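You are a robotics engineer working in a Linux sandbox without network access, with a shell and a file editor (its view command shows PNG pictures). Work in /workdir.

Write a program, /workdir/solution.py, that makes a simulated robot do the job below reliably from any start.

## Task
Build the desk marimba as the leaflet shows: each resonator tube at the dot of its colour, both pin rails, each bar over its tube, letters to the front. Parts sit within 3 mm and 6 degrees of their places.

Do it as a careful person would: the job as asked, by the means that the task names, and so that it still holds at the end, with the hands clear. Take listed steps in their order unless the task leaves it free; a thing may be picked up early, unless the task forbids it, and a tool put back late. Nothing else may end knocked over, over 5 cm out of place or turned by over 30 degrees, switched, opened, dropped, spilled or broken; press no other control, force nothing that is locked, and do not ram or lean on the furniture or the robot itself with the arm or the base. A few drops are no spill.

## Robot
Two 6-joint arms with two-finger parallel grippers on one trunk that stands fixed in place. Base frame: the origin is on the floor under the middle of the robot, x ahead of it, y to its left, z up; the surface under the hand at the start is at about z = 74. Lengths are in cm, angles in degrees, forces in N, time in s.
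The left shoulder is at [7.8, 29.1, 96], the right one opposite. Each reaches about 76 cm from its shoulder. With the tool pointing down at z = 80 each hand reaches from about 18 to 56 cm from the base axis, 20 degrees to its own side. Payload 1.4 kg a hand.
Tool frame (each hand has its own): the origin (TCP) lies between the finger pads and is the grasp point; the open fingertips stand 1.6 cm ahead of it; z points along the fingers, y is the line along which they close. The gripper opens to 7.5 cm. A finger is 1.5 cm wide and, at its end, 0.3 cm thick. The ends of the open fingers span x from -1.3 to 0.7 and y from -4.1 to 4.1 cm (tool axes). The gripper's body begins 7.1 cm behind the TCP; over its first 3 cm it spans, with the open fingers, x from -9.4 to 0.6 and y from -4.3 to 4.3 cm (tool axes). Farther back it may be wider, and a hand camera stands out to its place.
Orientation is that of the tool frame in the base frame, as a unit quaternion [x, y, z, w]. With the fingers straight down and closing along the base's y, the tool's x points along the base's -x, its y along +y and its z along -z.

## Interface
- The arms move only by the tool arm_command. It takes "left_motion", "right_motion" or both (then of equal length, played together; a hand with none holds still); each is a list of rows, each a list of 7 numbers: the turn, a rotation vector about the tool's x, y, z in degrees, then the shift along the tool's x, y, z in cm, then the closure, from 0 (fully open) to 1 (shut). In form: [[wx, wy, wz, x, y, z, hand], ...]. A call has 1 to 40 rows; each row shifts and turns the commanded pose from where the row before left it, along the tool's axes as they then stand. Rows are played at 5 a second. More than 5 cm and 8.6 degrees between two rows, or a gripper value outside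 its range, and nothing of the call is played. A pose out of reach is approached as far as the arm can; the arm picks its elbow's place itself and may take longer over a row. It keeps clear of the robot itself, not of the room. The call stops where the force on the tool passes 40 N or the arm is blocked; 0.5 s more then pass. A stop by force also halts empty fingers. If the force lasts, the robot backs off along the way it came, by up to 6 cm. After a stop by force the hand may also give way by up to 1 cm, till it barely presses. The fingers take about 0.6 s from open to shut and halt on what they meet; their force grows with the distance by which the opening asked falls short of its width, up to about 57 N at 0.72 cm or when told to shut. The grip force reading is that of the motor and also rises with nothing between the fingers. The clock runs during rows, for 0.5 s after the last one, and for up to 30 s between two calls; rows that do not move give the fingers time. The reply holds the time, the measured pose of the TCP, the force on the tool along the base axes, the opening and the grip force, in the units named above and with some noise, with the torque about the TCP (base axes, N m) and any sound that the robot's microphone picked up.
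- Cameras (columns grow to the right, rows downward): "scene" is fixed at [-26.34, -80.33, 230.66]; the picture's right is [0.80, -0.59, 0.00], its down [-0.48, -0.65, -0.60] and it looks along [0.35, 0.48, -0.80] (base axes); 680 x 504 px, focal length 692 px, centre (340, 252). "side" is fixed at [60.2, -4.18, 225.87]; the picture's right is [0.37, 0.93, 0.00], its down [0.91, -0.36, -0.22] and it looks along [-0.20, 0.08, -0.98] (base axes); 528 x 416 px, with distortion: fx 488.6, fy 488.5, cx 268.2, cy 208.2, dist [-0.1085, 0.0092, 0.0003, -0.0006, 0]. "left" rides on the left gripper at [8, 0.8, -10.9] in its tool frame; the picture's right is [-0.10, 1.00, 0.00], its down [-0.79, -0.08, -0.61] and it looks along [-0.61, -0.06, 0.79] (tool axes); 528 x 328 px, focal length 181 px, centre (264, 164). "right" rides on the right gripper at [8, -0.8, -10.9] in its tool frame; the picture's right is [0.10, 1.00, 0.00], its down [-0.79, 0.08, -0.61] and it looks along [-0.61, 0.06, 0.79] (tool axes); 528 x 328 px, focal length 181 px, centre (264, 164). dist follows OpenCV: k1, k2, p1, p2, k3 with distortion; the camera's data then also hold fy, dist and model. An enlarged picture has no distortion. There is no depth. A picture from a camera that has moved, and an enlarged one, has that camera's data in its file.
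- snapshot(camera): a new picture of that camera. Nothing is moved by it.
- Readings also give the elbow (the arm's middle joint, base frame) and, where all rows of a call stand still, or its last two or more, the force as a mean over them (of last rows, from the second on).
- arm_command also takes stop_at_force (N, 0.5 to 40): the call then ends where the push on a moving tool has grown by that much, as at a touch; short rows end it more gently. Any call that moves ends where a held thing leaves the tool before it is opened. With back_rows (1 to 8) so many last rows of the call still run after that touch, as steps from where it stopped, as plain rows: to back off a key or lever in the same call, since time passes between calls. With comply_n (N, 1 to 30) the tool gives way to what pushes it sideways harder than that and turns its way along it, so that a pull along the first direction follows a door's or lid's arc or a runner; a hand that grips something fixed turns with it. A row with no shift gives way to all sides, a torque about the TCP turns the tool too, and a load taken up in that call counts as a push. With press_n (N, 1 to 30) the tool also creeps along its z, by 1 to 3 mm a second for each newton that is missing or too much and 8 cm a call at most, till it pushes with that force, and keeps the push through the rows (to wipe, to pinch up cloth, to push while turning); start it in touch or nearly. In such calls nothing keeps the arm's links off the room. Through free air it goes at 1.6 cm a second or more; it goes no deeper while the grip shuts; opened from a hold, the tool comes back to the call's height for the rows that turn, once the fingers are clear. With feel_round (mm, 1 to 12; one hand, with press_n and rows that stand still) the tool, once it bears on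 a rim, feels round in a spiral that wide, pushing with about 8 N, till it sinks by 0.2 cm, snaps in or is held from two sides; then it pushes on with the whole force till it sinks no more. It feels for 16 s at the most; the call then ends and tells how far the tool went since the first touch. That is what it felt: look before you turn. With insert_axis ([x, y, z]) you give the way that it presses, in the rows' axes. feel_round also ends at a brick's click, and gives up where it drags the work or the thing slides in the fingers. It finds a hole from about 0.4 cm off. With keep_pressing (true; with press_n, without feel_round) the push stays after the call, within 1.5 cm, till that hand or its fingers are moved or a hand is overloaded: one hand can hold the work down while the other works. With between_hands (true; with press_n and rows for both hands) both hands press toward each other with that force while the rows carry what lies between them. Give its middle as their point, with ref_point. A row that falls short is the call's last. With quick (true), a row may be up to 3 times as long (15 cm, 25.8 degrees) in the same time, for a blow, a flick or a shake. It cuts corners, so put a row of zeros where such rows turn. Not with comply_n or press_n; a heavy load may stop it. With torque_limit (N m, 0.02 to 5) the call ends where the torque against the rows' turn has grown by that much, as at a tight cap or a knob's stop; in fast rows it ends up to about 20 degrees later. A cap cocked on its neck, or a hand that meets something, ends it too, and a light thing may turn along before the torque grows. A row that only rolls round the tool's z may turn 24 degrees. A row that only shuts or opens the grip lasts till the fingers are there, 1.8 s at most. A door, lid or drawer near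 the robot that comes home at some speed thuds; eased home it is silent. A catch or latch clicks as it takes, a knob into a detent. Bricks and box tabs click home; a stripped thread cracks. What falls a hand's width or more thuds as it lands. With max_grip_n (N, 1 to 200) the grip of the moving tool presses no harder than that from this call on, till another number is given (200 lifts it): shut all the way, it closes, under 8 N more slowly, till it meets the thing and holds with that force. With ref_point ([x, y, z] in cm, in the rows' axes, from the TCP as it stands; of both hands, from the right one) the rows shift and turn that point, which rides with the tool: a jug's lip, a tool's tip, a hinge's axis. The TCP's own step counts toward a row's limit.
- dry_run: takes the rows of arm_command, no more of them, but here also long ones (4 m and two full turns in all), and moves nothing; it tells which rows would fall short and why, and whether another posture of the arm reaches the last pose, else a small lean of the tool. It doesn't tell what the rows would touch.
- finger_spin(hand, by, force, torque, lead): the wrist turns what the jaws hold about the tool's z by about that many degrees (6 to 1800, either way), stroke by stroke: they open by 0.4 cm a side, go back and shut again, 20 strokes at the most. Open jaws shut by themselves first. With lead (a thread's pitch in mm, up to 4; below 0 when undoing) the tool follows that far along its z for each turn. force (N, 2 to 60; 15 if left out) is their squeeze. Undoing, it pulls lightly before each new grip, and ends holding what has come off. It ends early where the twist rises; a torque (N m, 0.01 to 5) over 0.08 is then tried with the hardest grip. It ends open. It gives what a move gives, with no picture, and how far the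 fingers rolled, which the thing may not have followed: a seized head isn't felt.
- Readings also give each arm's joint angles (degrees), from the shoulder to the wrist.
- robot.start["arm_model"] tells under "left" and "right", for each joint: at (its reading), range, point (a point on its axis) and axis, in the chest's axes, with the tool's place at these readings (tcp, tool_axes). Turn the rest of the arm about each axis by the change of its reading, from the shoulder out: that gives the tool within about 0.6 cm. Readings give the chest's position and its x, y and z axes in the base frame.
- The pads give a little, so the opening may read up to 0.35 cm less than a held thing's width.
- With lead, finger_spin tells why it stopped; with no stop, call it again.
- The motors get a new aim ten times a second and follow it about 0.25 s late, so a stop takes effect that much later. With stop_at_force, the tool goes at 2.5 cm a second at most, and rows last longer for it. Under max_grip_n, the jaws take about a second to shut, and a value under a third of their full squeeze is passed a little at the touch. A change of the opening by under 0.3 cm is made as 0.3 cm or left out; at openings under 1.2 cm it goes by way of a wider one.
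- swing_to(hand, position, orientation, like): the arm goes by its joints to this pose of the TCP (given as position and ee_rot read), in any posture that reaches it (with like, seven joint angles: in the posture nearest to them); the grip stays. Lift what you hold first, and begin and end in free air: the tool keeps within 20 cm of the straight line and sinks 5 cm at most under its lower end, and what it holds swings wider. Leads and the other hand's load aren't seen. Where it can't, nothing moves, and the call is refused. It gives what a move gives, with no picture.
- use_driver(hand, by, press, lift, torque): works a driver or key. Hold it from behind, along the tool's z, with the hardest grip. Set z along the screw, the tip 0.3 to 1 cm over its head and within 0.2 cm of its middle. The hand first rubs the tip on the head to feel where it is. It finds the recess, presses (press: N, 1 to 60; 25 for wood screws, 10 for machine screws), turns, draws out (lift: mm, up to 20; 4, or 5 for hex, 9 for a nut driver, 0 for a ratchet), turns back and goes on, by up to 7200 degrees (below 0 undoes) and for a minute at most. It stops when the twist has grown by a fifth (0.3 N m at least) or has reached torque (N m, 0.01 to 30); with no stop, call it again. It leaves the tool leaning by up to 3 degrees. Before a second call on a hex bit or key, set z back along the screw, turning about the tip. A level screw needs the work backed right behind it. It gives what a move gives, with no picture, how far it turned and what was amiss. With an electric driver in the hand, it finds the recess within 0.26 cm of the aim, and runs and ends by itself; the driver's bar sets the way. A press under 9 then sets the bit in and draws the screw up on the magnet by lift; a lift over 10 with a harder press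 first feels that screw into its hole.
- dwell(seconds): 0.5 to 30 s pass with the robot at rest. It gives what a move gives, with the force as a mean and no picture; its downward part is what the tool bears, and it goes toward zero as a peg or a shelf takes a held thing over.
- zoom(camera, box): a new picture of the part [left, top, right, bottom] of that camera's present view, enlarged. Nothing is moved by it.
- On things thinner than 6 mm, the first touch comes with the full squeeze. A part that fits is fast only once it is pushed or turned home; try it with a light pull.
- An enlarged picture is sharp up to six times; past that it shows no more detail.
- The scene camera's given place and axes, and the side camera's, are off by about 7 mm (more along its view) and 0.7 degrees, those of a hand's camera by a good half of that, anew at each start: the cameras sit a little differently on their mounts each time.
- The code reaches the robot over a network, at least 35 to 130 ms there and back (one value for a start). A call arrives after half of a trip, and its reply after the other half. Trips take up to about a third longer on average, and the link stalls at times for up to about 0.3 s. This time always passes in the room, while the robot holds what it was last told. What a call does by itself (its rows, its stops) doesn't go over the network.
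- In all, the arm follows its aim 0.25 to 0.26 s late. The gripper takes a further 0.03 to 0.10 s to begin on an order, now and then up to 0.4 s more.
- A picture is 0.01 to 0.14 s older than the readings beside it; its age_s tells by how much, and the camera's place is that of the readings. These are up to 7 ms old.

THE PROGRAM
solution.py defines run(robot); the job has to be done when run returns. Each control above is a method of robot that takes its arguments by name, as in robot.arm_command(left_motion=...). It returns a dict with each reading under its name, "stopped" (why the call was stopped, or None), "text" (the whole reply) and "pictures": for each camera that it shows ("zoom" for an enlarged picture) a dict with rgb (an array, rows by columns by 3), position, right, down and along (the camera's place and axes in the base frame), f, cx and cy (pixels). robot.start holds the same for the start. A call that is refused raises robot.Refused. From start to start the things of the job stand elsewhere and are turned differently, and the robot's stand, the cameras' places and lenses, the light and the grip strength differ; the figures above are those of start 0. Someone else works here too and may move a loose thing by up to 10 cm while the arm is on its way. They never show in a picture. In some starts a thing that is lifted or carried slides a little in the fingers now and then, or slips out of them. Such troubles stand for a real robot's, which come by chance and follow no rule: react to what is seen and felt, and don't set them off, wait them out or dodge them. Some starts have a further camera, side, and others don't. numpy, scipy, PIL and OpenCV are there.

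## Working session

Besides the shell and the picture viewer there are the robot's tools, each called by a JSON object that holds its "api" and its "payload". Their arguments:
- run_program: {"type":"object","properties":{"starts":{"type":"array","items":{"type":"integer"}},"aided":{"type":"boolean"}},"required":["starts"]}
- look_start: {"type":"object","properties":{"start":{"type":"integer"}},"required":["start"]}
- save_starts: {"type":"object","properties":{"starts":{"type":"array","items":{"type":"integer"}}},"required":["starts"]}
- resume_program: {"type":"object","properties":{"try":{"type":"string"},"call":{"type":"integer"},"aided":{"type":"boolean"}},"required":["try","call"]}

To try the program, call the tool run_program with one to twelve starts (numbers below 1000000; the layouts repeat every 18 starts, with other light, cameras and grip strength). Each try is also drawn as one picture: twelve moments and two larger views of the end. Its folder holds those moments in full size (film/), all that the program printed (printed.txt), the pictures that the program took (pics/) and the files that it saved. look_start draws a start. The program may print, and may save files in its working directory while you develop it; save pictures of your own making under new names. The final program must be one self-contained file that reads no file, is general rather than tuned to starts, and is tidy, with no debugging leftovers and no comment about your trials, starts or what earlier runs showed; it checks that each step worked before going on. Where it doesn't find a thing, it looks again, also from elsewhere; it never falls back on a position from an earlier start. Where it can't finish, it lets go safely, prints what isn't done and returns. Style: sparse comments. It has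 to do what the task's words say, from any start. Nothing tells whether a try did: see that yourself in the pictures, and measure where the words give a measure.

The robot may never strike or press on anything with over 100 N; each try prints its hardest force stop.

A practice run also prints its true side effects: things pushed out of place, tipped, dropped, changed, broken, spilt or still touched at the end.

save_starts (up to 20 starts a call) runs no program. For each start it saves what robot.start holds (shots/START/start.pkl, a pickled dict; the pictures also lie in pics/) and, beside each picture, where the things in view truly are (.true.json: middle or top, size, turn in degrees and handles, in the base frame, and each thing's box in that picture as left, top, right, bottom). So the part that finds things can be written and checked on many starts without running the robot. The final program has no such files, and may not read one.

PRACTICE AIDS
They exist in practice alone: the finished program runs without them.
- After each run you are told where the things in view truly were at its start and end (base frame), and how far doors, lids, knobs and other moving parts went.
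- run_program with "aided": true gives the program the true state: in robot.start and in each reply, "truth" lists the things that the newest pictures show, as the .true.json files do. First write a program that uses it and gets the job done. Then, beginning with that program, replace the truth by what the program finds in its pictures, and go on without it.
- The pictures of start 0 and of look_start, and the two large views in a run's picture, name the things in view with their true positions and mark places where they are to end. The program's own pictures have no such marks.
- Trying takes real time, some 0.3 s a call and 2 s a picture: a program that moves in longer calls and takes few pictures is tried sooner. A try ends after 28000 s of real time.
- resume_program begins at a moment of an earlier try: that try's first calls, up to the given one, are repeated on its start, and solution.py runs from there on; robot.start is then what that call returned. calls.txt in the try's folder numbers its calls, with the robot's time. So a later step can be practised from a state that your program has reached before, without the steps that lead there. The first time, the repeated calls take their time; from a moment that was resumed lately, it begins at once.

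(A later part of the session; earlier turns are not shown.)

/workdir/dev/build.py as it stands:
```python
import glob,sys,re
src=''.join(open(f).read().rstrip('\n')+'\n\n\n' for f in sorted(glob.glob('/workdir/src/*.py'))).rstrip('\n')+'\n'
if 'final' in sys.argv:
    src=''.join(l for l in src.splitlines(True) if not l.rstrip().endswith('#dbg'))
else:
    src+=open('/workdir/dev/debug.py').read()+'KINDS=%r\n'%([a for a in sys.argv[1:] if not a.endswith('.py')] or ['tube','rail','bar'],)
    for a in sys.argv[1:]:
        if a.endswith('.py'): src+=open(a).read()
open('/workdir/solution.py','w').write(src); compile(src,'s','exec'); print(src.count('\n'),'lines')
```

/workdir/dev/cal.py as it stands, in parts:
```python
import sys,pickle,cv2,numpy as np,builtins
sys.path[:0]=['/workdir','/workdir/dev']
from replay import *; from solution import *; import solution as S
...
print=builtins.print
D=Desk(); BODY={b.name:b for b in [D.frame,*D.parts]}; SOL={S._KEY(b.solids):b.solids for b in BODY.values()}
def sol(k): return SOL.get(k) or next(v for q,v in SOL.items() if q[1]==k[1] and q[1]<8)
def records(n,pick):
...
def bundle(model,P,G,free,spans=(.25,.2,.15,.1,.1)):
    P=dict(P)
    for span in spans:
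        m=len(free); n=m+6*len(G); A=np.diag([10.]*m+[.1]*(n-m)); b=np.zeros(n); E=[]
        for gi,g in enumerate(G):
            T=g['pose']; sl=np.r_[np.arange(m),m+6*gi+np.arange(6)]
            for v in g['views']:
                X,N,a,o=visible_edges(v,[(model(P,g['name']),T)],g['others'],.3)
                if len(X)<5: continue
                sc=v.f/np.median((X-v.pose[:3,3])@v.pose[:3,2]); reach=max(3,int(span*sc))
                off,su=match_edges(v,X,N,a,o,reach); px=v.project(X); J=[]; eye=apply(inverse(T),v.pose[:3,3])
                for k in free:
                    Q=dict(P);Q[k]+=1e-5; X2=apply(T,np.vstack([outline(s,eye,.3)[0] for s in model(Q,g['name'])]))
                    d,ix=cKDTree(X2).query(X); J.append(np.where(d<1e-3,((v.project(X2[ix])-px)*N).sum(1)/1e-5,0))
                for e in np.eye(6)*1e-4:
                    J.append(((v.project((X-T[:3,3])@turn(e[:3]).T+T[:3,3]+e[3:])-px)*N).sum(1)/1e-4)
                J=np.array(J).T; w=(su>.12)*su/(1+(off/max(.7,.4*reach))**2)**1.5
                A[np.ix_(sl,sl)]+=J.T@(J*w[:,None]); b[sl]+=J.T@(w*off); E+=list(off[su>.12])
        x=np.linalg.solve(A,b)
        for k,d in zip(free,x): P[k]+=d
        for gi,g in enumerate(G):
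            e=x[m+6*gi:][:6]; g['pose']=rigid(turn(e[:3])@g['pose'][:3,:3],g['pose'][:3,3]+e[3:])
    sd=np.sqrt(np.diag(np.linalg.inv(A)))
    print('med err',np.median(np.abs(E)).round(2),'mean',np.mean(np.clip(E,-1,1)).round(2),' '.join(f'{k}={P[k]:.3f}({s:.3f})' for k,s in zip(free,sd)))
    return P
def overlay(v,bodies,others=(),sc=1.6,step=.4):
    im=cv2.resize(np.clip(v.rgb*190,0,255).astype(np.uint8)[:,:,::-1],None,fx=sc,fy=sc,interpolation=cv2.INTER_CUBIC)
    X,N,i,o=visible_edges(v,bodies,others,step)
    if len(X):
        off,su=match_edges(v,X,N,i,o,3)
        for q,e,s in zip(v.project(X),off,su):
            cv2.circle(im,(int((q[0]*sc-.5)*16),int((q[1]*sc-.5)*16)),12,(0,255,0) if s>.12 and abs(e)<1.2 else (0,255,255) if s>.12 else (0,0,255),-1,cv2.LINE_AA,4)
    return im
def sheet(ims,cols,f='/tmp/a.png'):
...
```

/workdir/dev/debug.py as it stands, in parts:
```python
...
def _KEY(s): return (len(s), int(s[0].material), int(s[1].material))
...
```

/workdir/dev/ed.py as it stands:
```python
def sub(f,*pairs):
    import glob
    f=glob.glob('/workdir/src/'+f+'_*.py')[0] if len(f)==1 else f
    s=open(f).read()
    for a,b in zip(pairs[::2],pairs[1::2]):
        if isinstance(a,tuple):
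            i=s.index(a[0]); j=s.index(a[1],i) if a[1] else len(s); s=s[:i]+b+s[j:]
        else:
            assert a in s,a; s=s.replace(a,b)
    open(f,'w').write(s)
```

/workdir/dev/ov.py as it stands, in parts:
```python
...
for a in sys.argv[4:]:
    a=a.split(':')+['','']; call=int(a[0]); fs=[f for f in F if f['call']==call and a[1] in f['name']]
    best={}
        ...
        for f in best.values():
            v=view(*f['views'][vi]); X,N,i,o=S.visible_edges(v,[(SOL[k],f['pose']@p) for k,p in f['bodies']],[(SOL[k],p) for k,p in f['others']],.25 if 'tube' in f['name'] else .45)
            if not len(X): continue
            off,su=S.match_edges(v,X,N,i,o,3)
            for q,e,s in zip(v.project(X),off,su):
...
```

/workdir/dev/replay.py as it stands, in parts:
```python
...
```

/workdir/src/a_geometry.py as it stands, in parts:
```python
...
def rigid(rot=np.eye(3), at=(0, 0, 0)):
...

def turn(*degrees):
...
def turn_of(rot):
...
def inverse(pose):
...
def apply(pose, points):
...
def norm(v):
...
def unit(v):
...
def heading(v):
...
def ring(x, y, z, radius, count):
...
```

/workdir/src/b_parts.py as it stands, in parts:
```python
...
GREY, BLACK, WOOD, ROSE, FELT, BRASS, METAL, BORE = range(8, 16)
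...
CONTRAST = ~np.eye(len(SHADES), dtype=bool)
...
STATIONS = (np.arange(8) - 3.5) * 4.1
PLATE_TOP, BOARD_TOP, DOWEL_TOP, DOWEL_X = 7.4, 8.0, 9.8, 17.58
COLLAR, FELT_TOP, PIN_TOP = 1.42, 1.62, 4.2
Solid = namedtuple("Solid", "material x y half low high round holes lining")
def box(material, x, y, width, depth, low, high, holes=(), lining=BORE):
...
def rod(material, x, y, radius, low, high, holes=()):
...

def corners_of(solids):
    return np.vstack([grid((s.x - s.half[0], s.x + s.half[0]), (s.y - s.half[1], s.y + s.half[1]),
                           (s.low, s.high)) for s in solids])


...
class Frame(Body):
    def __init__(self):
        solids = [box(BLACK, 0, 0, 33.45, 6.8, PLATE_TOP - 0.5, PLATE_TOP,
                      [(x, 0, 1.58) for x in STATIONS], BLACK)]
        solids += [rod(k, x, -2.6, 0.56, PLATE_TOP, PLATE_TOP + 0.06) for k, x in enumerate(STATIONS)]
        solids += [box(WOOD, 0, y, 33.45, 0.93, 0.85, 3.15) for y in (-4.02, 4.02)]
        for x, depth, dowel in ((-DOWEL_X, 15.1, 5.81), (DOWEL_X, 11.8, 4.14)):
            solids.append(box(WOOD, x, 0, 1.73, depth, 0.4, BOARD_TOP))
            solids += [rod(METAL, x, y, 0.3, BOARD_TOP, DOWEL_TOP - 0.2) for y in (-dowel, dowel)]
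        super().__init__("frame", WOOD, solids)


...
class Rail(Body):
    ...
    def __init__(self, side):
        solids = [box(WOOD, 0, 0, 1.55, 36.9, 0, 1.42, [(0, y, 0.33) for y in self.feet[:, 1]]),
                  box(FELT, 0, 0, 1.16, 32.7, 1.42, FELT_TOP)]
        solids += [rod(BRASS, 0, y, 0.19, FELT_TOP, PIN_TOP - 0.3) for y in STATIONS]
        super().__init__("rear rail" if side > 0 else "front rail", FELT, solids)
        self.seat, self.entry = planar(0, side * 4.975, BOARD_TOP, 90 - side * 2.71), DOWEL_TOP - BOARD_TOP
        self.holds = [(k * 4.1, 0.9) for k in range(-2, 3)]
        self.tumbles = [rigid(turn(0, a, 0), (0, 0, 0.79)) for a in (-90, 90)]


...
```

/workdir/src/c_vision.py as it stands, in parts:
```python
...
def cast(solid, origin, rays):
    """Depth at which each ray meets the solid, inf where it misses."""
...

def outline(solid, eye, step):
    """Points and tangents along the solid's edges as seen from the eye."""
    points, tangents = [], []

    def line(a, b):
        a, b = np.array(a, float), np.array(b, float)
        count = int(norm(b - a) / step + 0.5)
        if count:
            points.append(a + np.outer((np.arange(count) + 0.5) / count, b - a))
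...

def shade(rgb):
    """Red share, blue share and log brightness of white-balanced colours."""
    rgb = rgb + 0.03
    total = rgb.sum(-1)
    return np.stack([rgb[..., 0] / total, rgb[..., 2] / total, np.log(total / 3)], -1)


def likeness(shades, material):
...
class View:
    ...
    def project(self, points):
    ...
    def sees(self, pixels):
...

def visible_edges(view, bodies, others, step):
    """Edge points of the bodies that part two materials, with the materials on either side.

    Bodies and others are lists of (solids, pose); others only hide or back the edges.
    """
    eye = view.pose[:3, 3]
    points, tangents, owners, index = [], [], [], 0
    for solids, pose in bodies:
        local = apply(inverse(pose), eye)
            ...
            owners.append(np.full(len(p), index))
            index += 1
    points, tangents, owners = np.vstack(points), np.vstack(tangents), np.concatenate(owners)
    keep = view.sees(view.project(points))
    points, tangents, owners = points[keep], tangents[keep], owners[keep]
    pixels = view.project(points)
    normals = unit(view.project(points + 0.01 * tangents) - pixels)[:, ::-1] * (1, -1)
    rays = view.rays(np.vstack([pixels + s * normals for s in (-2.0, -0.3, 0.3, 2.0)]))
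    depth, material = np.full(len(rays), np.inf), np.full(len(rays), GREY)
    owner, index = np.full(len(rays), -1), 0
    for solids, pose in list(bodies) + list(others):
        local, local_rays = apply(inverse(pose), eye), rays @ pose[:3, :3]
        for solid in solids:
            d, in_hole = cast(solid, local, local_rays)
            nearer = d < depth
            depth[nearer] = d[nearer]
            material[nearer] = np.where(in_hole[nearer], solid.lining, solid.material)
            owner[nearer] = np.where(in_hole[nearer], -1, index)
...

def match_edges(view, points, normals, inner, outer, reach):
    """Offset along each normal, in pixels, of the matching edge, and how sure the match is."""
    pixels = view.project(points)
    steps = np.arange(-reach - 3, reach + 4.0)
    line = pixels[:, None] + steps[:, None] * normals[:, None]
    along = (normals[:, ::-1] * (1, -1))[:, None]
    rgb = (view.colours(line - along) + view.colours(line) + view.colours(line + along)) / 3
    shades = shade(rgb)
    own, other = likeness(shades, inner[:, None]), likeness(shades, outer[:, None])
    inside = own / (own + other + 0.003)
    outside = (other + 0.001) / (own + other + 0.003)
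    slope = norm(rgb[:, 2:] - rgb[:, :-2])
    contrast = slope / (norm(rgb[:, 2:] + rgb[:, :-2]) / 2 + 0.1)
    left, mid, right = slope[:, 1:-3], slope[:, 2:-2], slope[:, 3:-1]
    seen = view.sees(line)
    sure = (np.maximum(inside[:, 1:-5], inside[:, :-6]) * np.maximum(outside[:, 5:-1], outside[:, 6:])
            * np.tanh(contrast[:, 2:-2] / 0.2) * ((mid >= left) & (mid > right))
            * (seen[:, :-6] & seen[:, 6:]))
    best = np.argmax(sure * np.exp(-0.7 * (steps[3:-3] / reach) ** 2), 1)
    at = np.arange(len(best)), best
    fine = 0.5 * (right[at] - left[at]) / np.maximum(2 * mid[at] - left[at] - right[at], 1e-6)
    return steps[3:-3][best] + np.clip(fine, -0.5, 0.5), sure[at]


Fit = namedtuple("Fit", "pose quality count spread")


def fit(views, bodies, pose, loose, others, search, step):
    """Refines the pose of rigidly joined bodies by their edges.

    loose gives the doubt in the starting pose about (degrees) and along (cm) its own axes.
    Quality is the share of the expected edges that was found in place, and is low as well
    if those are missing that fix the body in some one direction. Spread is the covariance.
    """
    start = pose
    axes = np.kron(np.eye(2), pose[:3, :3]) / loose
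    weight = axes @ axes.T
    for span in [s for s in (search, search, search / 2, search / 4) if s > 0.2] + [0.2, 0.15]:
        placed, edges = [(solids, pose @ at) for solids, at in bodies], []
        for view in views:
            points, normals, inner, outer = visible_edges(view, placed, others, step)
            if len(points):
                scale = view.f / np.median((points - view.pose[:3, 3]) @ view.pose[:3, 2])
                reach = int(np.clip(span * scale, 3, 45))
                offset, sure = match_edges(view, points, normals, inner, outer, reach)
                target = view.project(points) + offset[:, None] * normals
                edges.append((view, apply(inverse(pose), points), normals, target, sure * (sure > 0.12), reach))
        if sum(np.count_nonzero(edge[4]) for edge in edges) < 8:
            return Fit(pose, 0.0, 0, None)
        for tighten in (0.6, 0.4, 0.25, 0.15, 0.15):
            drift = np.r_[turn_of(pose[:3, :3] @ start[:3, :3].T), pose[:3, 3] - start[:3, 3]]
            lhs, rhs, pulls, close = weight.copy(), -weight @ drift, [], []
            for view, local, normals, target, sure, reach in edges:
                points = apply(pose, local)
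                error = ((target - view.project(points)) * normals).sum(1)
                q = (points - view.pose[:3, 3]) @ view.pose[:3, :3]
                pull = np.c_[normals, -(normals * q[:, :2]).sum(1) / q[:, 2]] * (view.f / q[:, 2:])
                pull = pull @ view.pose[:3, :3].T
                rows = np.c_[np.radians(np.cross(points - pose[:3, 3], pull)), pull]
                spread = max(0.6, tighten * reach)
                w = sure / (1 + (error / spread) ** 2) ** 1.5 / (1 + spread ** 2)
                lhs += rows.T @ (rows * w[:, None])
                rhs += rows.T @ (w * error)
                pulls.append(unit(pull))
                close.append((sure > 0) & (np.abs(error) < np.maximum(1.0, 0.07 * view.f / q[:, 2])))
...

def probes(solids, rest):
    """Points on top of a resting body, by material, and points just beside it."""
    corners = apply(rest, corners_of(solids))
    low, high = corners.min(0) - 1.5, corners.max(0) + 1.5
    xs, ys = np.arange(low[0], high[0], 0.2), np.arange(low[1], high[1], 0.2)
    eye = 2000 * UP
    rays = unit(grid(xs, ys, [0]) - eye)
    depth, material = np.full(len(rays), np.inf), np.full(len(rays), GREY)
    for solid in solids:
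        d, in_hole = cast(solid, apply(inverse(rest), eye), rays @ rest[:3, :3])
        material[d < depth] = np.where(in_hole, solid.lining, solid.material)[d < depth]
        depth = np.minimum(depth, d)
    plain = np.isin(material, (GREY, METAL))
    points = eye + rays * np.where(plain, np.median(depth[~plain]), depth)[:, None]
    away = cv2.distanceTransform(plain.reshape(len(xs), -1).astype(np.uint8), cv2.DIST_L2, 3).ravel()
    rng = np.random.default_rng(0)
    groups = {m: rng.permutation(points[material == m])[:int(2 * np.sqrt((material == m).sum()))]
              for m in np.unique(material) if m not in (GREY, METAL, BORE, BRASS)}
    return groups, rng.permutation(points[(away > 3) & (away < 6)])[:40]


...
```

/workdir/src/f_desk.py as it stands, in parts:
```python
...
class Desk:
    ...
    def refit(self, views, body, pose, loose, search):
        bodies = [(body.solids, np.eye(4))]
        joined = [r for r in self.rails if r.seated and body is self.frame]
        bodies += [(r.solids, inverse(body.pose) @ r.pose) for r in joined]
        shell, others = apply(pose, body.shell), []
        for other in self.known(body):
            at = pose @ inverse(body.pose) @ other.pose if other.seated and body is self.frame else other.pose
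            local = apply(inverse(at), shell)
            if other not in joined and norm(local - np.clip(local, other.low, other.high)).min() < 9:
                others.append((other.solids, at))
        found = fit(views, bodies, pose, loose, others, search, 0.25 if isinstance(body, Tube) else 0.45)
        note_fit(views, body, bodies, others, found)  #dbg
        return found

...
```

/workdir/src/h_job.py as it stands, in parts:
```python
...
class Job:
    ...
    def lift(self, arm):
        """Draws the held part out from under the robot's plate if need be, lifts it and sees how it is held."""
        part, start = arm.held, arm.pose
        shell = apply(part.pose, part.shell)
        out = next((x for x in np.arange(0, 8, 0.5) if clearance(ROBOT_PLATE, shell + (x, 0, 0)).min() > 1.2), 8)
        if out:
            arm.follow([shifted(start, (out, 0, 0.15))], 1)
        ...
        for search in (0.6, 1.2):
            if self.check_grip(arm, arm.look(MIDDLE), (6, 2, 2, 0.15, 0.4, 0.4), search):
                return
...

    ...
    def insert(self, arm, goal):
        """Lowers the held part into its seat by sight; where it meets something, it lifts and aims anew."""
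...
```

```bash
cd /workdir && dev/lg 10_12 482 510 100 'offsets|BLOCK' ; dev/lg 10_12 109 112 150; dev/lg 10_12 634 740 140 'plan|!!|grip|offsets|sits|observe|missed.*rail' | grep -v 'grip .[6-9]'; python3 dev/ov.py 10_12 2 1.6 111 698 716 738
```

```text
482 offsets .90/194 [.01 -.08 -.5] [-.17 -.23 -.09] [.4 .8 6.9]
482 BLOCKED
485 offsets .91/194 [.14 -.15 .08] [-.11 .05 -.13] [-1.4 -.7 .6]
487 offsets .92/189 [.14 -.13 -.14] [-.52 -.09 .03] [-.8 1.8 8.4]
487 BLOCKED
492 offsets .90/197 [-.03 -.08 -.44] [.29 .6 .22] [3.8 2.6 -.7]
496 offsets .93/209 [.16 .23 .61] [-.13 -.36 .15] [-1.5 -.3 -1.5]
500 offsets .92/197 [.22 .05 .12] [-.2 . -.1] [.8 .2 -.8]
504 offsets .91/198 [.21 .05 .33] [-.33 .12 -.22] [2.9 1.7 .2]
506 offsets .91/187 [.32 -.25 -.13] [-.76 .31 -.18] [3.3 2.2 7.5]
506 BLOCKED
109 inspect .87/78 frame .89
109 sits red tube [-.12 .11 -.08] [-1.08 -.08 -.14]
109 sits red tube [-.12 .11 -.08] [-1.08 -.08 -.14]
109 ===== red tube seated
109 ===== orange tube
109 sits orange tube [-25.19 -30.3 -2.42] [.1 .03 -3.38]
109 plan orange tube left (24.3 -21.6 80.6 y-90 t27 r0) total 3.2 here .6 seat 2.6
110 travel left (24.3 -21.6 87.6 y-90 t27 r0) off [-.12 -.18 .41] [-69. 56. 46. 54. -10. 19.]
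111 missed orange tube
111 missed pink tube
111 missed green tube
111 observe left level [.06 -.25 -.01] | blue tube .78/78 [-.3 .65 -.03] | red bar .92/143 [1.08 .31 .12] | teal bar .73/66 [-.44 .6 -.05]
111 !! orange tube: the orange tube is not where it was
112 travel left (24.2 -21.8 88.1 y-90 t27 r0) off [.01 .01 -.01] [-69. 56. 46. 55. -10. 19.]
634 sits pink tube [-.08 -.01 -.02] [-.43 .05 .17]
634 sits pink tube [-.08 -.01 -.02] [-.43 .05 .17]
634 sits rear rail [22.9 -.3 -7.97] [-.28 .02 -2.68]
634 plan rear rail right (30.1 -3.9 75.8 y84 t34 r0) total 4.1 here 2.0 seat 2.1
636 observe right level [-.18 -.7 .77] | rear rail .71/112 [1.12 -.77 -.59] | frame .66/306 [-.16 -.06 .02] | front rail .84/148 [.51 -.97 .
638 observe right level [-.91 -.62 .11] | rear rail .73/133 [.04 -.29 .19] | front rail .93/159 [.41 -.28 .02] | frame .87/232 [-.11 -.13 -.
640 observe right level [-.02 -.08 -.04] | rear rail .81/173 [-1.18 -.36 -.13] | front rail .86/132 [.09 -.23 .05] | frame .77/129 [.29 -.39
646 observe right level [-.54 .86 .46] | frame .67/139 [-.28 .24 .1]
648 offsets .84/128 [.15 -.26 1.94] [.15 -.26 2.07] [.21 -.03 .01] [-5.2 -1.7 -1.2]
652 offsets .81/113 [-.32 .1 .87] [-.33 -.1 1.11] [.39 -.56 .33] [1.2 .1 .1]
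656 offsets .76/99 [.07 -.08 -.13] [.07 -.11 -.12] [.02 .09 .04] [5.1 1.2 .2]
660 offsets .79/107 [.09 -.11 .16] [.09 -.04 .1] [-.09 .52 -.11] [3.9 1.1 -.6]
664 offsets .79/109 [-.21 .41 .59] [-.2 .56 .94] [.56 -.28 -.25] [3.6 1.5 -1.]
668 offsets .82/104 [.16 -.35 .29] [.16 -.34 .01] [-.45 -.2 -.02] [-1. .4 -2.2]
672 offsets .76/93 [-.15 .05 .12] [-.15 -.02 .02] [-.17 .05 .12] [3. .1 2.]
674 offsets .68/97 [-.21 -.01 -.03] [-.21 .02 .13] [.26 .17 -.05] [2.5 -.5 10.2]
679 offsets .71/97 [-.06 . .14] [-.06 -.16 .05] [-.15 -.44 .26] [3.9 1.9 .4]
683 offsets .68/95 [-.04 -.12 .22] [-.04 -.22 .02] [-.33 .14 .18] [-1.3 .4 -1.8]
687 offsets .72/98 [.01 .04 .27] [.01 .07 .18] [-.15 -.14 -.04] [.8 .1 .1]
689 offsets .76/79 [.12 -.07 -.81] [.12 -.03 -.67] [.22 .1 -.06] [1.3 1.1 -.3]
691 offsets .81/64 [.05 -.14 -1.4] [.05 -.07 -1.27] [.22 .32 -.11] [.8 -.7 .5]
693 offsets .77/53 [.02 -.19 -1.79] [.02 -.1 -1.63] [.26 .05 -.15] [-3.2 -.6 -.6]
696 sits rear rail [-.1 -.15 .13] [-.15 -.64 -.18]
696 sits rear rail [-.1 -.15 .13] [-.15 -.64 -.18]
696 plan front rail right (22.9 4.6 76.0 y88 t10 r0) total .3 here .1 seat .2
698 missed front rail
698 observe right level [.22 -.03 -.16] | frame .85/268 [.09 -.06 -.01] | purple bar .71/33 [-1.22 .43 -.31]
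698 !! front rail: the front rail is not where it was
705 observe left level [1.21 .18 .39] | front rail .85/663 [.12 -.05 .04] | frame .75/467 [-.03 -.19 -.01]
705 plan front rail left (23.5 5.4 75.9 y-90 t20 r0) total .7 here .3 seat .4
707 observe left level [-.08 .34 .06] | front rail .59/69 [.38 -.81 -.11] | frame .68/414 [-.02 .13 .01]
709 observe left level [.25 .33 .2] | front rail .70/192 [.02 .86 .11] | frame .87/252 [-.01 -.23 -.02]
711 observe left level [-.01 .52 .11] | front rail .73/327 [-.02 .09 .01]
715 grip .50/242 [-.38 .35 .1] [.02 -.02 -.12]
716 grip .44/242 [-1.39 .39 .1] [.02 -.05 -.23]
716 !! front rail: the front rail is not held as it should be
719 observe left level [.24 .49 .15] | frame .85/348 [-. .07 .01] | teal bar .70/36 [1.03 .3 -.07]
719 grip .43/154 [.38 -.21 .16] [.04 .12 -.19]
721 observe left level [.28 -.72 -.1] | frame .77/213 [.03 -.07 -.]
725 observe left level [-.11 .3 .08] | front rail .71/178 [-.15 .74 .06] | frame .87/270 [. -.09 -.01]
732 observe right level [-.49 .11 .25] | front rail .93/592 [-.53 .09 .14] | frame .72/564 [-.23 -.26 .01] | red bar .80/210 [.88 -.28 -.57]
732 plan front rail right (29.7 -2.4 76.0 y86 t10 r0) total .3 here .1 seat .2
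734 observe right level [.02 .13 .01] | front rail .70/60 [.34 -.18 -.29] | frame .78/433 [-. .01 .]
734 plan front rail left (62.7 7.0 76.1 y-92 t20 r12) total 14.7 here 10.4 seat 4.4
738 missed front rail
738 observe left level [.2 2.19 -1.39] | frame .73/228 [.31 2.21 -.63]
738 !! front rail: the front rail is not where it was
```

View /tmp/a.png

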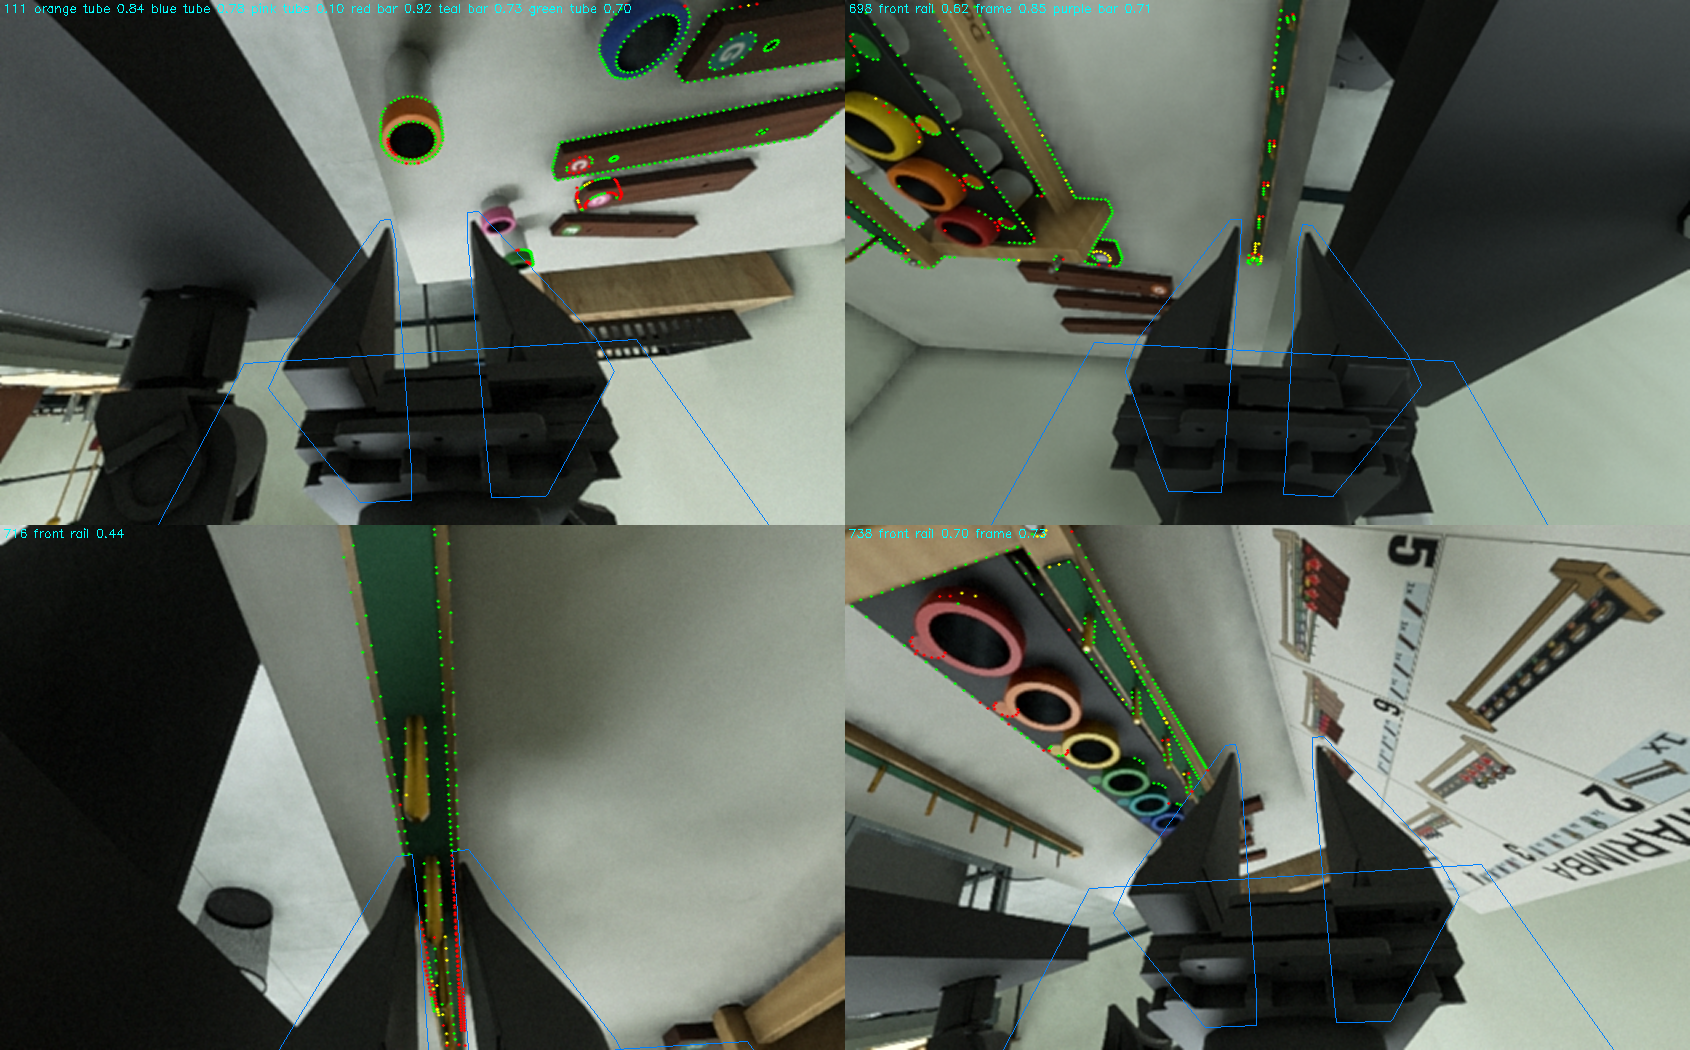

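```bash
cd /workdir && cp -r src /tmp/src_010 && cat > /tmp/e.py <<'EOF'
import sys; sys.path.insert(0,'/workdir/dev')
from ed import sub
sub('c',
('def outline(','def shade('),
'''def outline(solid, eye, step=0.25):
    """Middles and directions of short pieces of the solid's edges, as seen from the eye."""
    points, pieces = [], []

    def line(a, b):
        a, b = np.array(a, float), np.array(b, float)
        count = 1 + int(norm(b - a) / step)
        points.append(a + np.outer((np.arange(count) + 0.5) / count, b - a))
        pieces.append(np.tile((b - a) / count, (count, 1)))

    def circle(x, y, z, radius):
        rim = ring(x, y, z, radius, max(14, int(2 * np.pi * radius / step)))
        points.append(rim)
        pieces.append((rim - (x, y, z))[:, [1, 0, 2]] * (-1, 1, 0) * 2 * np.pi / len(rim))

    levels = (solid.high, solid.low) if solid.high - solid.low > 0.1 else (solid.high,)
    if solid.round:
        radius = solid.half[0]
        for z in levels:
            circle(0, 0, z, radius)
        to_eye = eye[:2] - (solid.x, solid.y)
        if norm(to_eye) > radius:
            for side in (-1, 1):
                a = np.radians(heading(to_eye)) + side * np.arccos(radius / norm(to_eye))
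                x, y = radius * np.cos(a), radius * np.sin(a)
                line((x, y, solid.low), (x, y, solid.high))
    else:
        corners = np.array([(-1, -1), (1, -1), (1, 1), (-1, 1)]) * solid.half
        for a, b in zip(corners, np.roll(corners, 1, 0)):
            line((*a, solid.low), (*a, solid.high))
            for z in levels:
                line((*a, z), (*b, z))
    for (x, y, radius), z in itertools.product(solid.holes, levels):
        circle(x, y, z, radius)
    return np.vstack(points) + (solid.x, solid.y, 0), np.vstack(pieces)


''',
('def visible_edges(','def match_edges('),
'''Edges = namedtuple("Edges", "points normals inner outer clean")


def visible_edges(view, bodies, others):
    """Points on the bodies' edges that part two materials; clean ones have no other edge close by.

    Bodies and others are lists of (solids, pose); others only hide or back the edges.
    """
    eye = view.pose[:3, 3]
    outlines = [(outline(solid, apply(inverse(pose), eye)), pose) for solids, pose in bodies for solid in solids]
    points = np.vstack([apply(pose, middles) for (middles, _), pose in outlines])
    pieces = np.vstack([directions @ pose[:3, :3].T for (_, directions), pose in outlines])
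    owners = np.repeat(np.arange(len(outlines)), [len(middles) for (middles, _), _ in outlines])
    pixels = view.project(points)
    strokes = 100 * (view.project(points + 0.01 * pieces) - pixels)
    keep = np.diff(np.cumsum(norm(strokes) * view.sees(pixels)) // 3.5, prepend=0) > 0
    points, pixels, owners = points[keep], pixels[keep], owners[keep]
    normals = unit(strokes[keep])[:, ::-1] * (1, -1)
    rays = view.rays(np.vstack([pixels + s * normals for s in (-2.0, -0.3, 0.3, 2.0)]))
    depth, material, owner = (table.reshape(4, -1) for table in trace([*bodies, *others], eye, rays))
    flip = owner[1] != owners
    normals[flip] *= -1
    for table in (depth, material, owner):
        table[:, flip] = table[::-1, flip]
    own_depth = (points - eye) @ view.pose[:3, 2]
    keep = ((owner[1] == owners) & CONTRAST[material[0], material[3]] & CONTRAST[material[1], material[2]]
            & (depth[1] > own_depth - 0.6) & (depth[2] > own_depth - 0.3))
    clean = (material[0] == material[1]) & (material[2] == material[3])
    return Edges(points[keep], normals[keep], material[0, keep], material[3, keep], clean[keep])


''',
'def outline(',
'''def trace(bodies, eye, rays):
    """Depth, material and running number of the solid that each ray meets first."""
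    depth, material, owner = np.full(len(rays), np.inf), np.full(len(rays), GREY), np.full(len(rays), -1)
    numbers = itertools.count()
    for solids, pose in bodies:
        origin, local = apply(inverse(pose), eye), rays @ pose[:3, :3]
        directions = unit(local)
        for solid, number in zip(solids, numbers):
            middle = (solid.x, solid.y, (solid.low + solid.high) / 2) - origin
            size = solid.half[0] ** 2 + solid.half[1] ** 2 + (solid.high - solid.low) ** 2 / 4
            near = np.flatnonzero((directions @ middle) ** 2 > middle @ middle - size)
            if len(near):
                d, in_hole = cast(solid, origin, local[near])
                first = d < depth[near]
                near, in_hole = near[first], in_hole[first]
                depth[near] = d[first]
                material[near] = np.where(in_hole, solid.lining, solid.material)
                owner[near] = np.where(in_hole, -1, number)
    return depth, material, owner


def outline(''',
('def match_edges(','    steps = np.arange(-reach'),
'''def match_edges(view, edges, reach):
    """Offset along each normal, in pixels, of the matching edge, and how sure the match is."""
    pixels, normals = view.project(edges.points), edges.normals
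''',
'likeness(shades, inner[:, None]), likeness(shades, outer[:, None])','likeness(shades, edges.inner[:, None]), likeness(shades, edges.outer[:, None])',
('Fit = namedtuple','def probes('),
'''Fit = namedtuple("Fit", "pose quality count spread")


def fit(views, bodies, pose, loose, others, search):
    """Refines the pose of rigidly joined bodies by their edges.

    loose gives the doubt in the starting pose about (degrees) and along (cm) its own axes.
    Quality is the share of the expected edges that was found in place, and is low as well
    if those are missing that fix the body in some one direction. Spread is the covariance.
    """
    start = pose
    axes = np.kron(np.eye(2), pose[:3, :3]) / loose
    weight = axes @ axes.T
    for span in [s for s in (search, search, search / 2, search / 4) if s > 0.2] + [0.2, 0.15]:
        placed, matches = [(solids, pose @ at) for solids, at in bodies], []
        for view in views:
            edges = visible_edges(view, placed, others)
            if len(edges.points):
                scale = view.f / np.median((edges.points - view.pose[:3, 3]) @ view.pose[:3, 2])
                reach = int(np.clip(span * scale, 3, 45))
                offset, sure = match_edges(view, edges, reach)
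                target = view.project(edges.points) + offset[:, None] * edges.normals
                matches.append((view, edges, apply(inverse(pose), edges.points), target, sure * (sure > 0.12), reach))
        if sum(np.count_nonzero(match[4]) for match in matches) < 8:
            return Fit(pose, 0.0, 0, None)
        for tighten in (0.6, 0.4, 0.25, 0.15, 0.15):
            drift = np.r_[turn_of(pose[:3, :3] @ start[:3, :3].T), pose[:3, 3] - start[:3, 3]]
            lhs, rhs, pulls, close = weight.copy(), -weight @ drift, [], []
            for view, edges, local, target, sure, reach in matches:
                points, blur = apply(pose, local), np.where(edges.clean, 0, 1.2)
                error = ((target - view.project(points)) * edges.normals).sum(1)
                q = (points - view.pose[:3, 3]) @ view.pose[:3, :3]
                pull = np.c_[edges.normals, -(edges.normals * q[:, :2]).sum(1) / q[:, 2]] * (view.f / q[:, 2:])
                pull = pull @ view.pose[:3, :3].T
                rows = np.c_[np.radians(np.cross(points - pose[:3, 3], pull)), pull]
                spread = np.hypot(max(0.6, tighten * reach), blur)
                w = sure / (1 + (error / spread) ** 2) ** 1.5 / (1 + spread ** 2 + 2 * blur)
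                lhs += rows.T @ (rows * w[:, None])
                rhs += rows.T @ (w * error)
                pulls.append(unit(pull))
                close.append((sure > 0) & (np.abs(error) < np.hypot(np.maximum(1.0, 0.07 * view.f / q[:, 2]), blur)))
            change = np.linalg.solve(lhs, rhs)
            pose = rigid(turn(change[:3]) @ pose[:3, :3], pose[:3, 3] + change[3:])
    pulls, close = np.vstack(pulls), np.concatenate(close)
    shares = np.linalg.solve(pulls.T @ pulls + 2 * np.eye(3), pulls[close].T @ pulls[close] + np.eye(3))
    return Fit(pose, min(close.mean(), 1.4 * np.linalg.eigvals(shares).real.min()), len(close), np.linalg.inv(lhs))


''',
('    depth, material = np.full(len(rays), np.inf), np.full(len(rays), GREY)\n    for solid in solids:','    plain = np.isin'),
'    depth, material, _ = trace([(solids, rest)], eye, rays)\n')
sub('f',', search, 0.25 if isinstance(body, Tube) else 0.45)',', search)')
sub('b','''def corners_of(''','''def peg(material, x, y, radius, low, high):
    """A rod with a tapered tip."""
    return [rod(material, x, y, radius, low, high - 0.3), rod(material, x, y, radius - 0.11, high - 0.3, high)]


def corners_of(''',
"solids += [rod(METAL, x, y, 0.3, BOARD_TOP, DOWEL_TOP - 0.2) for y in (-dowel, dowel)]",
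"solids += [s for y in (-dowel, dowel) for s in peg(METAL, x, y, 0.3, BOARD_TOP, DOWEL_TOP)]",
"solids += [rod(BRASS, 0, y, 0.19, FELT_TOP, PIN_TOP - 0.3) for y in STATIONS]",
"solids += [s for y in STATIONS for s in peg(BRASS, 0, y, 0.19, FELT_TOP, PIN_TOP)]")
sub('/workdir/dev/cal.py',
"def sol(k): return SOL.get(k) or next(v for q,v in SOL.items() if q[1]==k[1] and q[1]<8)","def sol(k): return next(v for q,v in SOL.items() if q[1:]==k[1:])",
"X,N,a,o=visible_edges(v,[(model(P,g['name']),T)],g['others'],.3)","ed=visible_edges(v,[(model(P,g['name']),T)],g['others']); X,N=ed[:2]",
"match_edges(v,X,N,a,o,reach)","match_edges(v,ed,reach); su=su*ed.clean","outline(s,eye,.3)","outline(s,eye)",
"X,N,i,o=visible_edges(v,bodies,others,step)","ed=visible_edges(v,bodies,others); X=ed.points","match_edges(v,X,N,i,o,3)","match_edges(v,ed,3)")
sub('/workdir/dev/ov.py',"SOL={S._KEY(b.solids):b.solids","SOL={S._KEY(b.solids)[1:]:b.solids","SOL[k]","SOL[k[1:]]",
"X,N,i,o=S.visible","ed=S.visible",",.25 if 'tube' in f['name'] else .45)","); X=ed.points","S.match_edges(v,X,N,i,o,3)","S.match_edges(v,ed,3)",
"call=int(a[0]); fs=","call=min((f['call'] for f in F if a[1] in f['name']),key=lambda c:abs(c-int(a[0]))); fs=")
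EOF
python3 /tmp/e.py && python3 dev/build.py && cat > /tmp/c1.py <<'EOF'
exec(open('/workdir/dev/cal.py').read())
def model(P,name):
    s=[box(WOOD,0,0,P['w'],P['L'],0,P['h'],[(0,y,P['hr']) for y in (-P['hx'],P['hx'])]),box(FELT,0,0,P['fw'],P['fl'],P['h'],P['ft'])]
    for y in STATIONS: s+=[rod(BRASS,0,y,P['pr'],P['ft'],P['sh']),rod(BRASS,0,y,P['tr'],P['sh'],P['pt'])]
    return s
P=dict(w=1.55,L=36.9,h=1.42,hr=.33,hx=17.58,fw=1.16,fl=32.7,ft=1.62,pr=.19,sh=3.9,tr=.08,pt=4.2)
def pick(F):
    o={}
    for f in F:
        if 'rail' in f['name'] and f['q']>.66 and f['n']>125: o[f['name'],f['call']//6]=f
    o=list(o.values()); return o[::max(1,len(o)//30)]
for run in ('10_1','10_12'):
    G=list(records(run,pick)); print(len(G))
    Q=bundle(model,P,G,list(P),(.3,.25,.2,.15,.1,.1))
EOF
time python3 /tmp/c1.py
```

```text
1379 lines
55
med err 0.13 mean -0.02 w=1.515(0.005) L=37.025(0.026) h=1.419(0.011) hr=0.308(0.007) hx=17.591(0.014) fw=1.143(0.004) fl=32.710(0.022) ft=1.648(0.011) pr=0.185(0.001) sh=4.072(0.027) tr=0.174(0.003) pt=4.173(0.015)
59
med err 0.18 mean -0.03 w=1.560(0.004) L=37.029(0.026) h=1.382(0.012) hr=0.297(0.007) hx=17.583(0.014) fw=1.159(0.003) fl=32.685(0.020) ft=1.601(0.013) pr=0.190(0.001) sh=3.926(0.027) tr=0.166(0.004) pt=4.084(0.019)
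real	0m48.027s
user	0m46.793s
sys	0m0.496s
```

```bash
cd /workdir && cat > /tmp/c2.py <<'EOF'
exec(open('/workdir/dev/cal.py').read())
ims=[]
for run,call,name,bx in (('10_1',651,'rear rail',(150,0,330,328)),('10_1',707,'front rail',(170,0,350,328)),('10_12',715,'front rail',(170,0,350,328)),('10_12',698,'front rail',(170,0,350,328))):
    g=next(records(run,lambda F:[f for f in F if f['call']==call and f['name']==name]))
    f=fit(g['views'],g['bodies'],g['pose'],(2,2,2,.3,.4,.4),g['others'],.6); d=inverse(g['pose'])@f.pose; print(g['q'],f.quality,f.count,turn_of(d),d[:3,3],np.sqrt(np.diag(f.spread)))
    ims.append(overlay(g['views'][0],[(g['bodies'][0][0],f.pose)],g['others'],2.6)[:,int(bx[0]*2.6):int(bx[0]*2.6)+460])
sheet(ims,4)
EOF
python3 /tmp/c2.py
```

```text
0.7089552238805971 0.5615463505566677 234 [-0.82  0.9  -0.01] [-0.02  0.06 -0.06] [0.23 0.29 0.08 0.01 0.04 0.04]
0.6223927501541615 0.6401285187352259 248 [-0.13  0.74  0.  ] [-0.02  0.09  0.01] [0.38 0.27 0.07 0.01 0.05 0.05]
0.5 0.6731843575418994 358 [-0.38  0.09 -0.01] [-0.    0.04 -0.03] [0.46 0.29 0.07 0.01 0.04 0.06]
0.5888888888888889 0.7292231194774986 273 [-0.44 -0.25 -0.14] [0.02 0.12 0.07] [0.89 1.23 0.22 0.05 0.13 0.3 ]
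```

View /tmp/a.png

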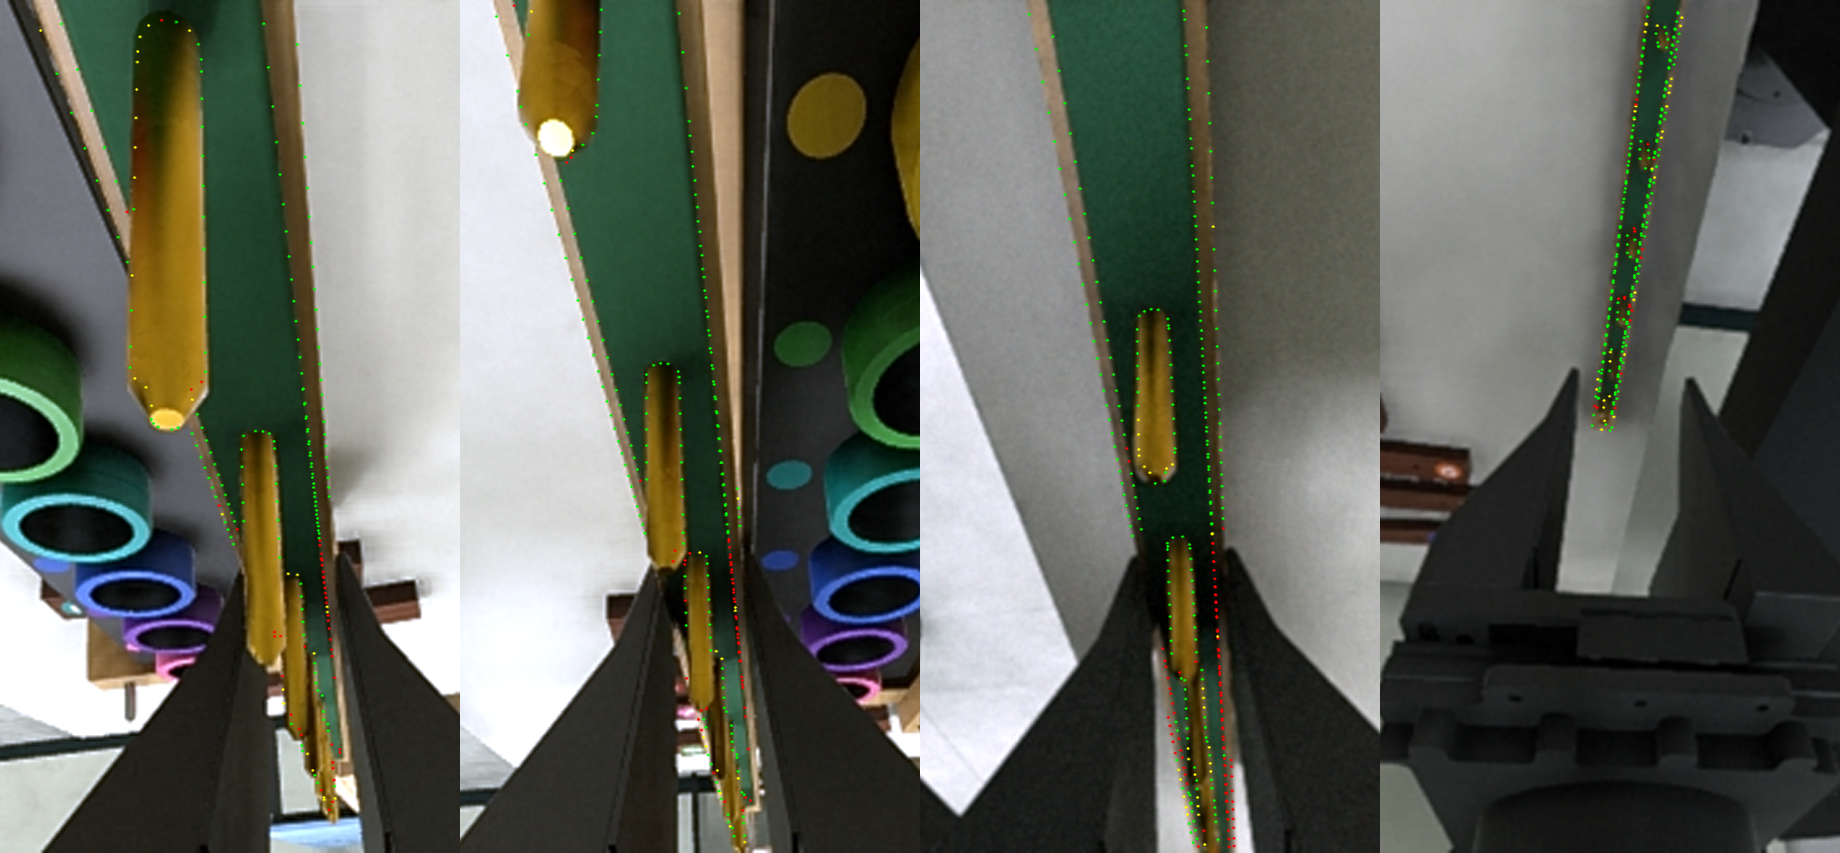

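```bash
cd /workdir && cat > /tmp/e.py <<'EOF'
import sys; sys.path.insert(0,'/workdir/dev')
from ed import sub
sub('b','"material x y half low high round holes lining"','"material x y half low high round taper holes lining"',
'low, high, False, holes, lining)','low, high, False, 0, holes, lining)',
('def rod(','def corners_of('),
'''def rod(material, x, y, radius, low, high, holes=(), taper=0):
    return Solid(material, x, y, (radius, radius), low, high, True, taper, holes, METAL)


def peg(material, x, y, radius, low, high):
    return [rod(material, x, y, radius, low, high - 0.3), rod(material, x, y, radius, high - 0.3, high, taper=0.37)]


''',"rod(k, 0, 0, 1.745, height - 0.09, height, bore),","rod(k, 0, 0, 1.8, height - 0.09, height, bore, 0.7),","1.55, 36.9, 0","1.55, 37.0, 0","(0, y, 0.33)","(0, y, 0.31)")
sub('c',('        square, middle = (rays','    else:\n        for i in (0, 1):'),
'''        radius, growth = solid.half[0] - solid.taper * (o[2] - solid.low), -solid.taper * rays[:, 2]
        square, middle = (rays[:, :2] ** 2).sum(1) - growth ** 2, radius * growth - rays[:, :2] @ o[:2]
        root = np.sqrt(np.maximum(middle ** 2 - square * (o[:2] @ o[:2] - radius ** 2), 0))
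        near = np.maximum(near, (middle - root) / square)
        far = np.minimum(far, np.where(square > 0, (middle + root) / square, np.inf))
''',
('        radius = solid.half[0]\n        for z in levels','    else:\n        corners'),
'''        radius = {z: solid.half[0] - solid.taper * (z - solid.low) for z in (solid.low, solid.high, eye[2])}
        for z in levels:
            circle(0, 0, z, radius[z])
        to_eye = eye[:2] - (solid.x, solid.y)
        if norm(to_eye) > abs(radius[eye[2]]):
            for side in (-1, 1):
                a = np.radians(heading(to_eye)) + side * np.arccos(radius[eye[2]] / norm(to_eye))
                line(*[(radius[z] * np.cos(a), radius[z] * np.sin(a), z) for z in (solid.low, solid.high)])
''',
"& (depth[2] > own_depth - 0.3))","& (depth[2] > own_depth - 0.3)\n            & view.sees(pixels - 4 * normals) & view.sees(pixels + 4 * normals))")
EOF
python3 /tmp/e.py && python3 dev/build.py && sed -i "s/rod(BRASS,0,y,P\['tr'\],P\['sh'\],P\['pt'\])/rod(BRASS,0,y,P['pr'],P['sh'],P['pt'],taper=(P['pr']-P['tr'])\/(P['pt']-P['sh']))/" /tmp/c1.py && (python3 /tmp/c1.py > /tmp/o1 &) ; cat > /tmp/c3.py <<'EOF'
exec(open('/workdir/dev/cal.py').read())
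def model(P,name):
    s=[box(BLACK,0,0,2*P['dx']-P['bw'],P['pw'],P['pt']-P['th'],P['pt'],[(x,0,P['hr']) for x in STATIONS],BLACK)]
    s+=[rod(k,x,P['dy'],P['dr'],P['pt'],P['pt']+.06) for k,x in enumerate(STATIONS)]
    s+=[box(WOOD,0,y,2*P['dx']-P['bw'],P['sw'],P['sl'],P['sh']) for y in (-P['sy'],P['sy'])]
    for sg,depth,dowel in ((-1,P['d1'],P['y1']),(1,P['d2'],P['y2'])):
        s.append(box(WOOD,sg*P['dx'],0,P['bw'],depth,P['bl'],BOARD_TOP))
        for y in (-dowel,dowel): s+=[rod(METAL,sg*P['wx'],y,P['wr'],BOARD_TOP,P['ws']),rod(METAL,sg*P['wx'],y,P['wr'],P['ws'],P['wt'],taper=(P['wr']-P['tr'])/(P['wt']-P['ws']))]
    return s
P=dict(dx=17.58,bw=1.73,pw=6.8,pt=7.4,th=.5,hr=1.58,dy=-2.6,dr=.56,sw=.93,sl=.85,sh=3.15,sy=4.02,d1=15.1,d2=11.8,y1=5.81,y2=4.14,bl=.4,wx=17.58,wr=.3,ws=9.5,wt=9.8,tr=.19)
def pick(F):
    o={}
    for f in F:
        if 'frame' in f['name'] and f['q']>.8 and f['n']>150 and len(f['bodies'])==1: o[f['name'],f['call']//8]=f
    o=list(o.values()); return o[::max(1,len(o)//40)]
for run in ('10_1','10_12'):
    G=list(records(run,pick)); print(len(G))
    Q=bundle(model,P,G,list(P),(.2,.15,.1,.1))
EOF
python3 /tmp/c3.py; cat /tmp/o1
```

```text
1378 lines
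65
med err 0.13 mean 0.01 dx=17.598(0.005) bw=1.750(0.004) pw=6.766(0.006) pt=7.430(0.007) th=0.519(0.010) hr=1.573(0.003) dy=-2.591(0.003) dr=0.559(0.002) sw=0.903(0.004) sl=0.920(0.015) sh=3.203(0.011) sy=4.010(0.003) d1=15.085(0.016) d2=11.790(0.010) y1=5.798(0.011) y2=4.135(0.007) bl=0.407(0.012) wx=17.600(0.006) wr=0.295(0.003) ws=9.641(0.026) wt=9.813(0.042) tr=0.231(0.019)
68
med err 0.13 mean -0.0 dx=17.600(0.004) bw=1.766(0.003) pw=6.745(0.006) pt=7.434(0.008) th=0.526(0.010) hr=1.578(0.003) dy=-2.590(0.003) dr=0.563(0.002) sw=0.898(0.004) sl=0.916(0.014) sh=3.221(0.012) sy=4.002(0.003) d1=15.092(0.014) d2=11.761(0.011) y1=5.795(0.009) y2=4.133(0.009) bl=0.409(0.014) wx=17.599(0.005) wr=0.298(0.003) ws=9.563(0.028) wt=9.848(0.052) tr=0.195(0.023)
55
med err 0.13 mean -0.03 w=1.515(0.005) L=37.026(0.026) h=1.421(0.011) hr=0.308(0.008) hx=17.596(0.015) fw=1.142(0.004) fl=32.713(0.023) ft=1.652(0.011) pr=0.186(0.001) sh=4.044(0.021) tr=0.116(0.006) pt=4.266(0.015)
59
med err 0.18 mean -0.03 w=1.562(0.004) L=37.035(0.026) h=1.383(0.011) hr=0.297(0.007) hx=17.588(0.013) fw=1.160(0.003) fl=32.696(0.020) ft=1.600(0.012) pr=0.191(0.001) sh=3.977(0.020) tr=0.110(0.009) pt=4.173(0.022)
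```

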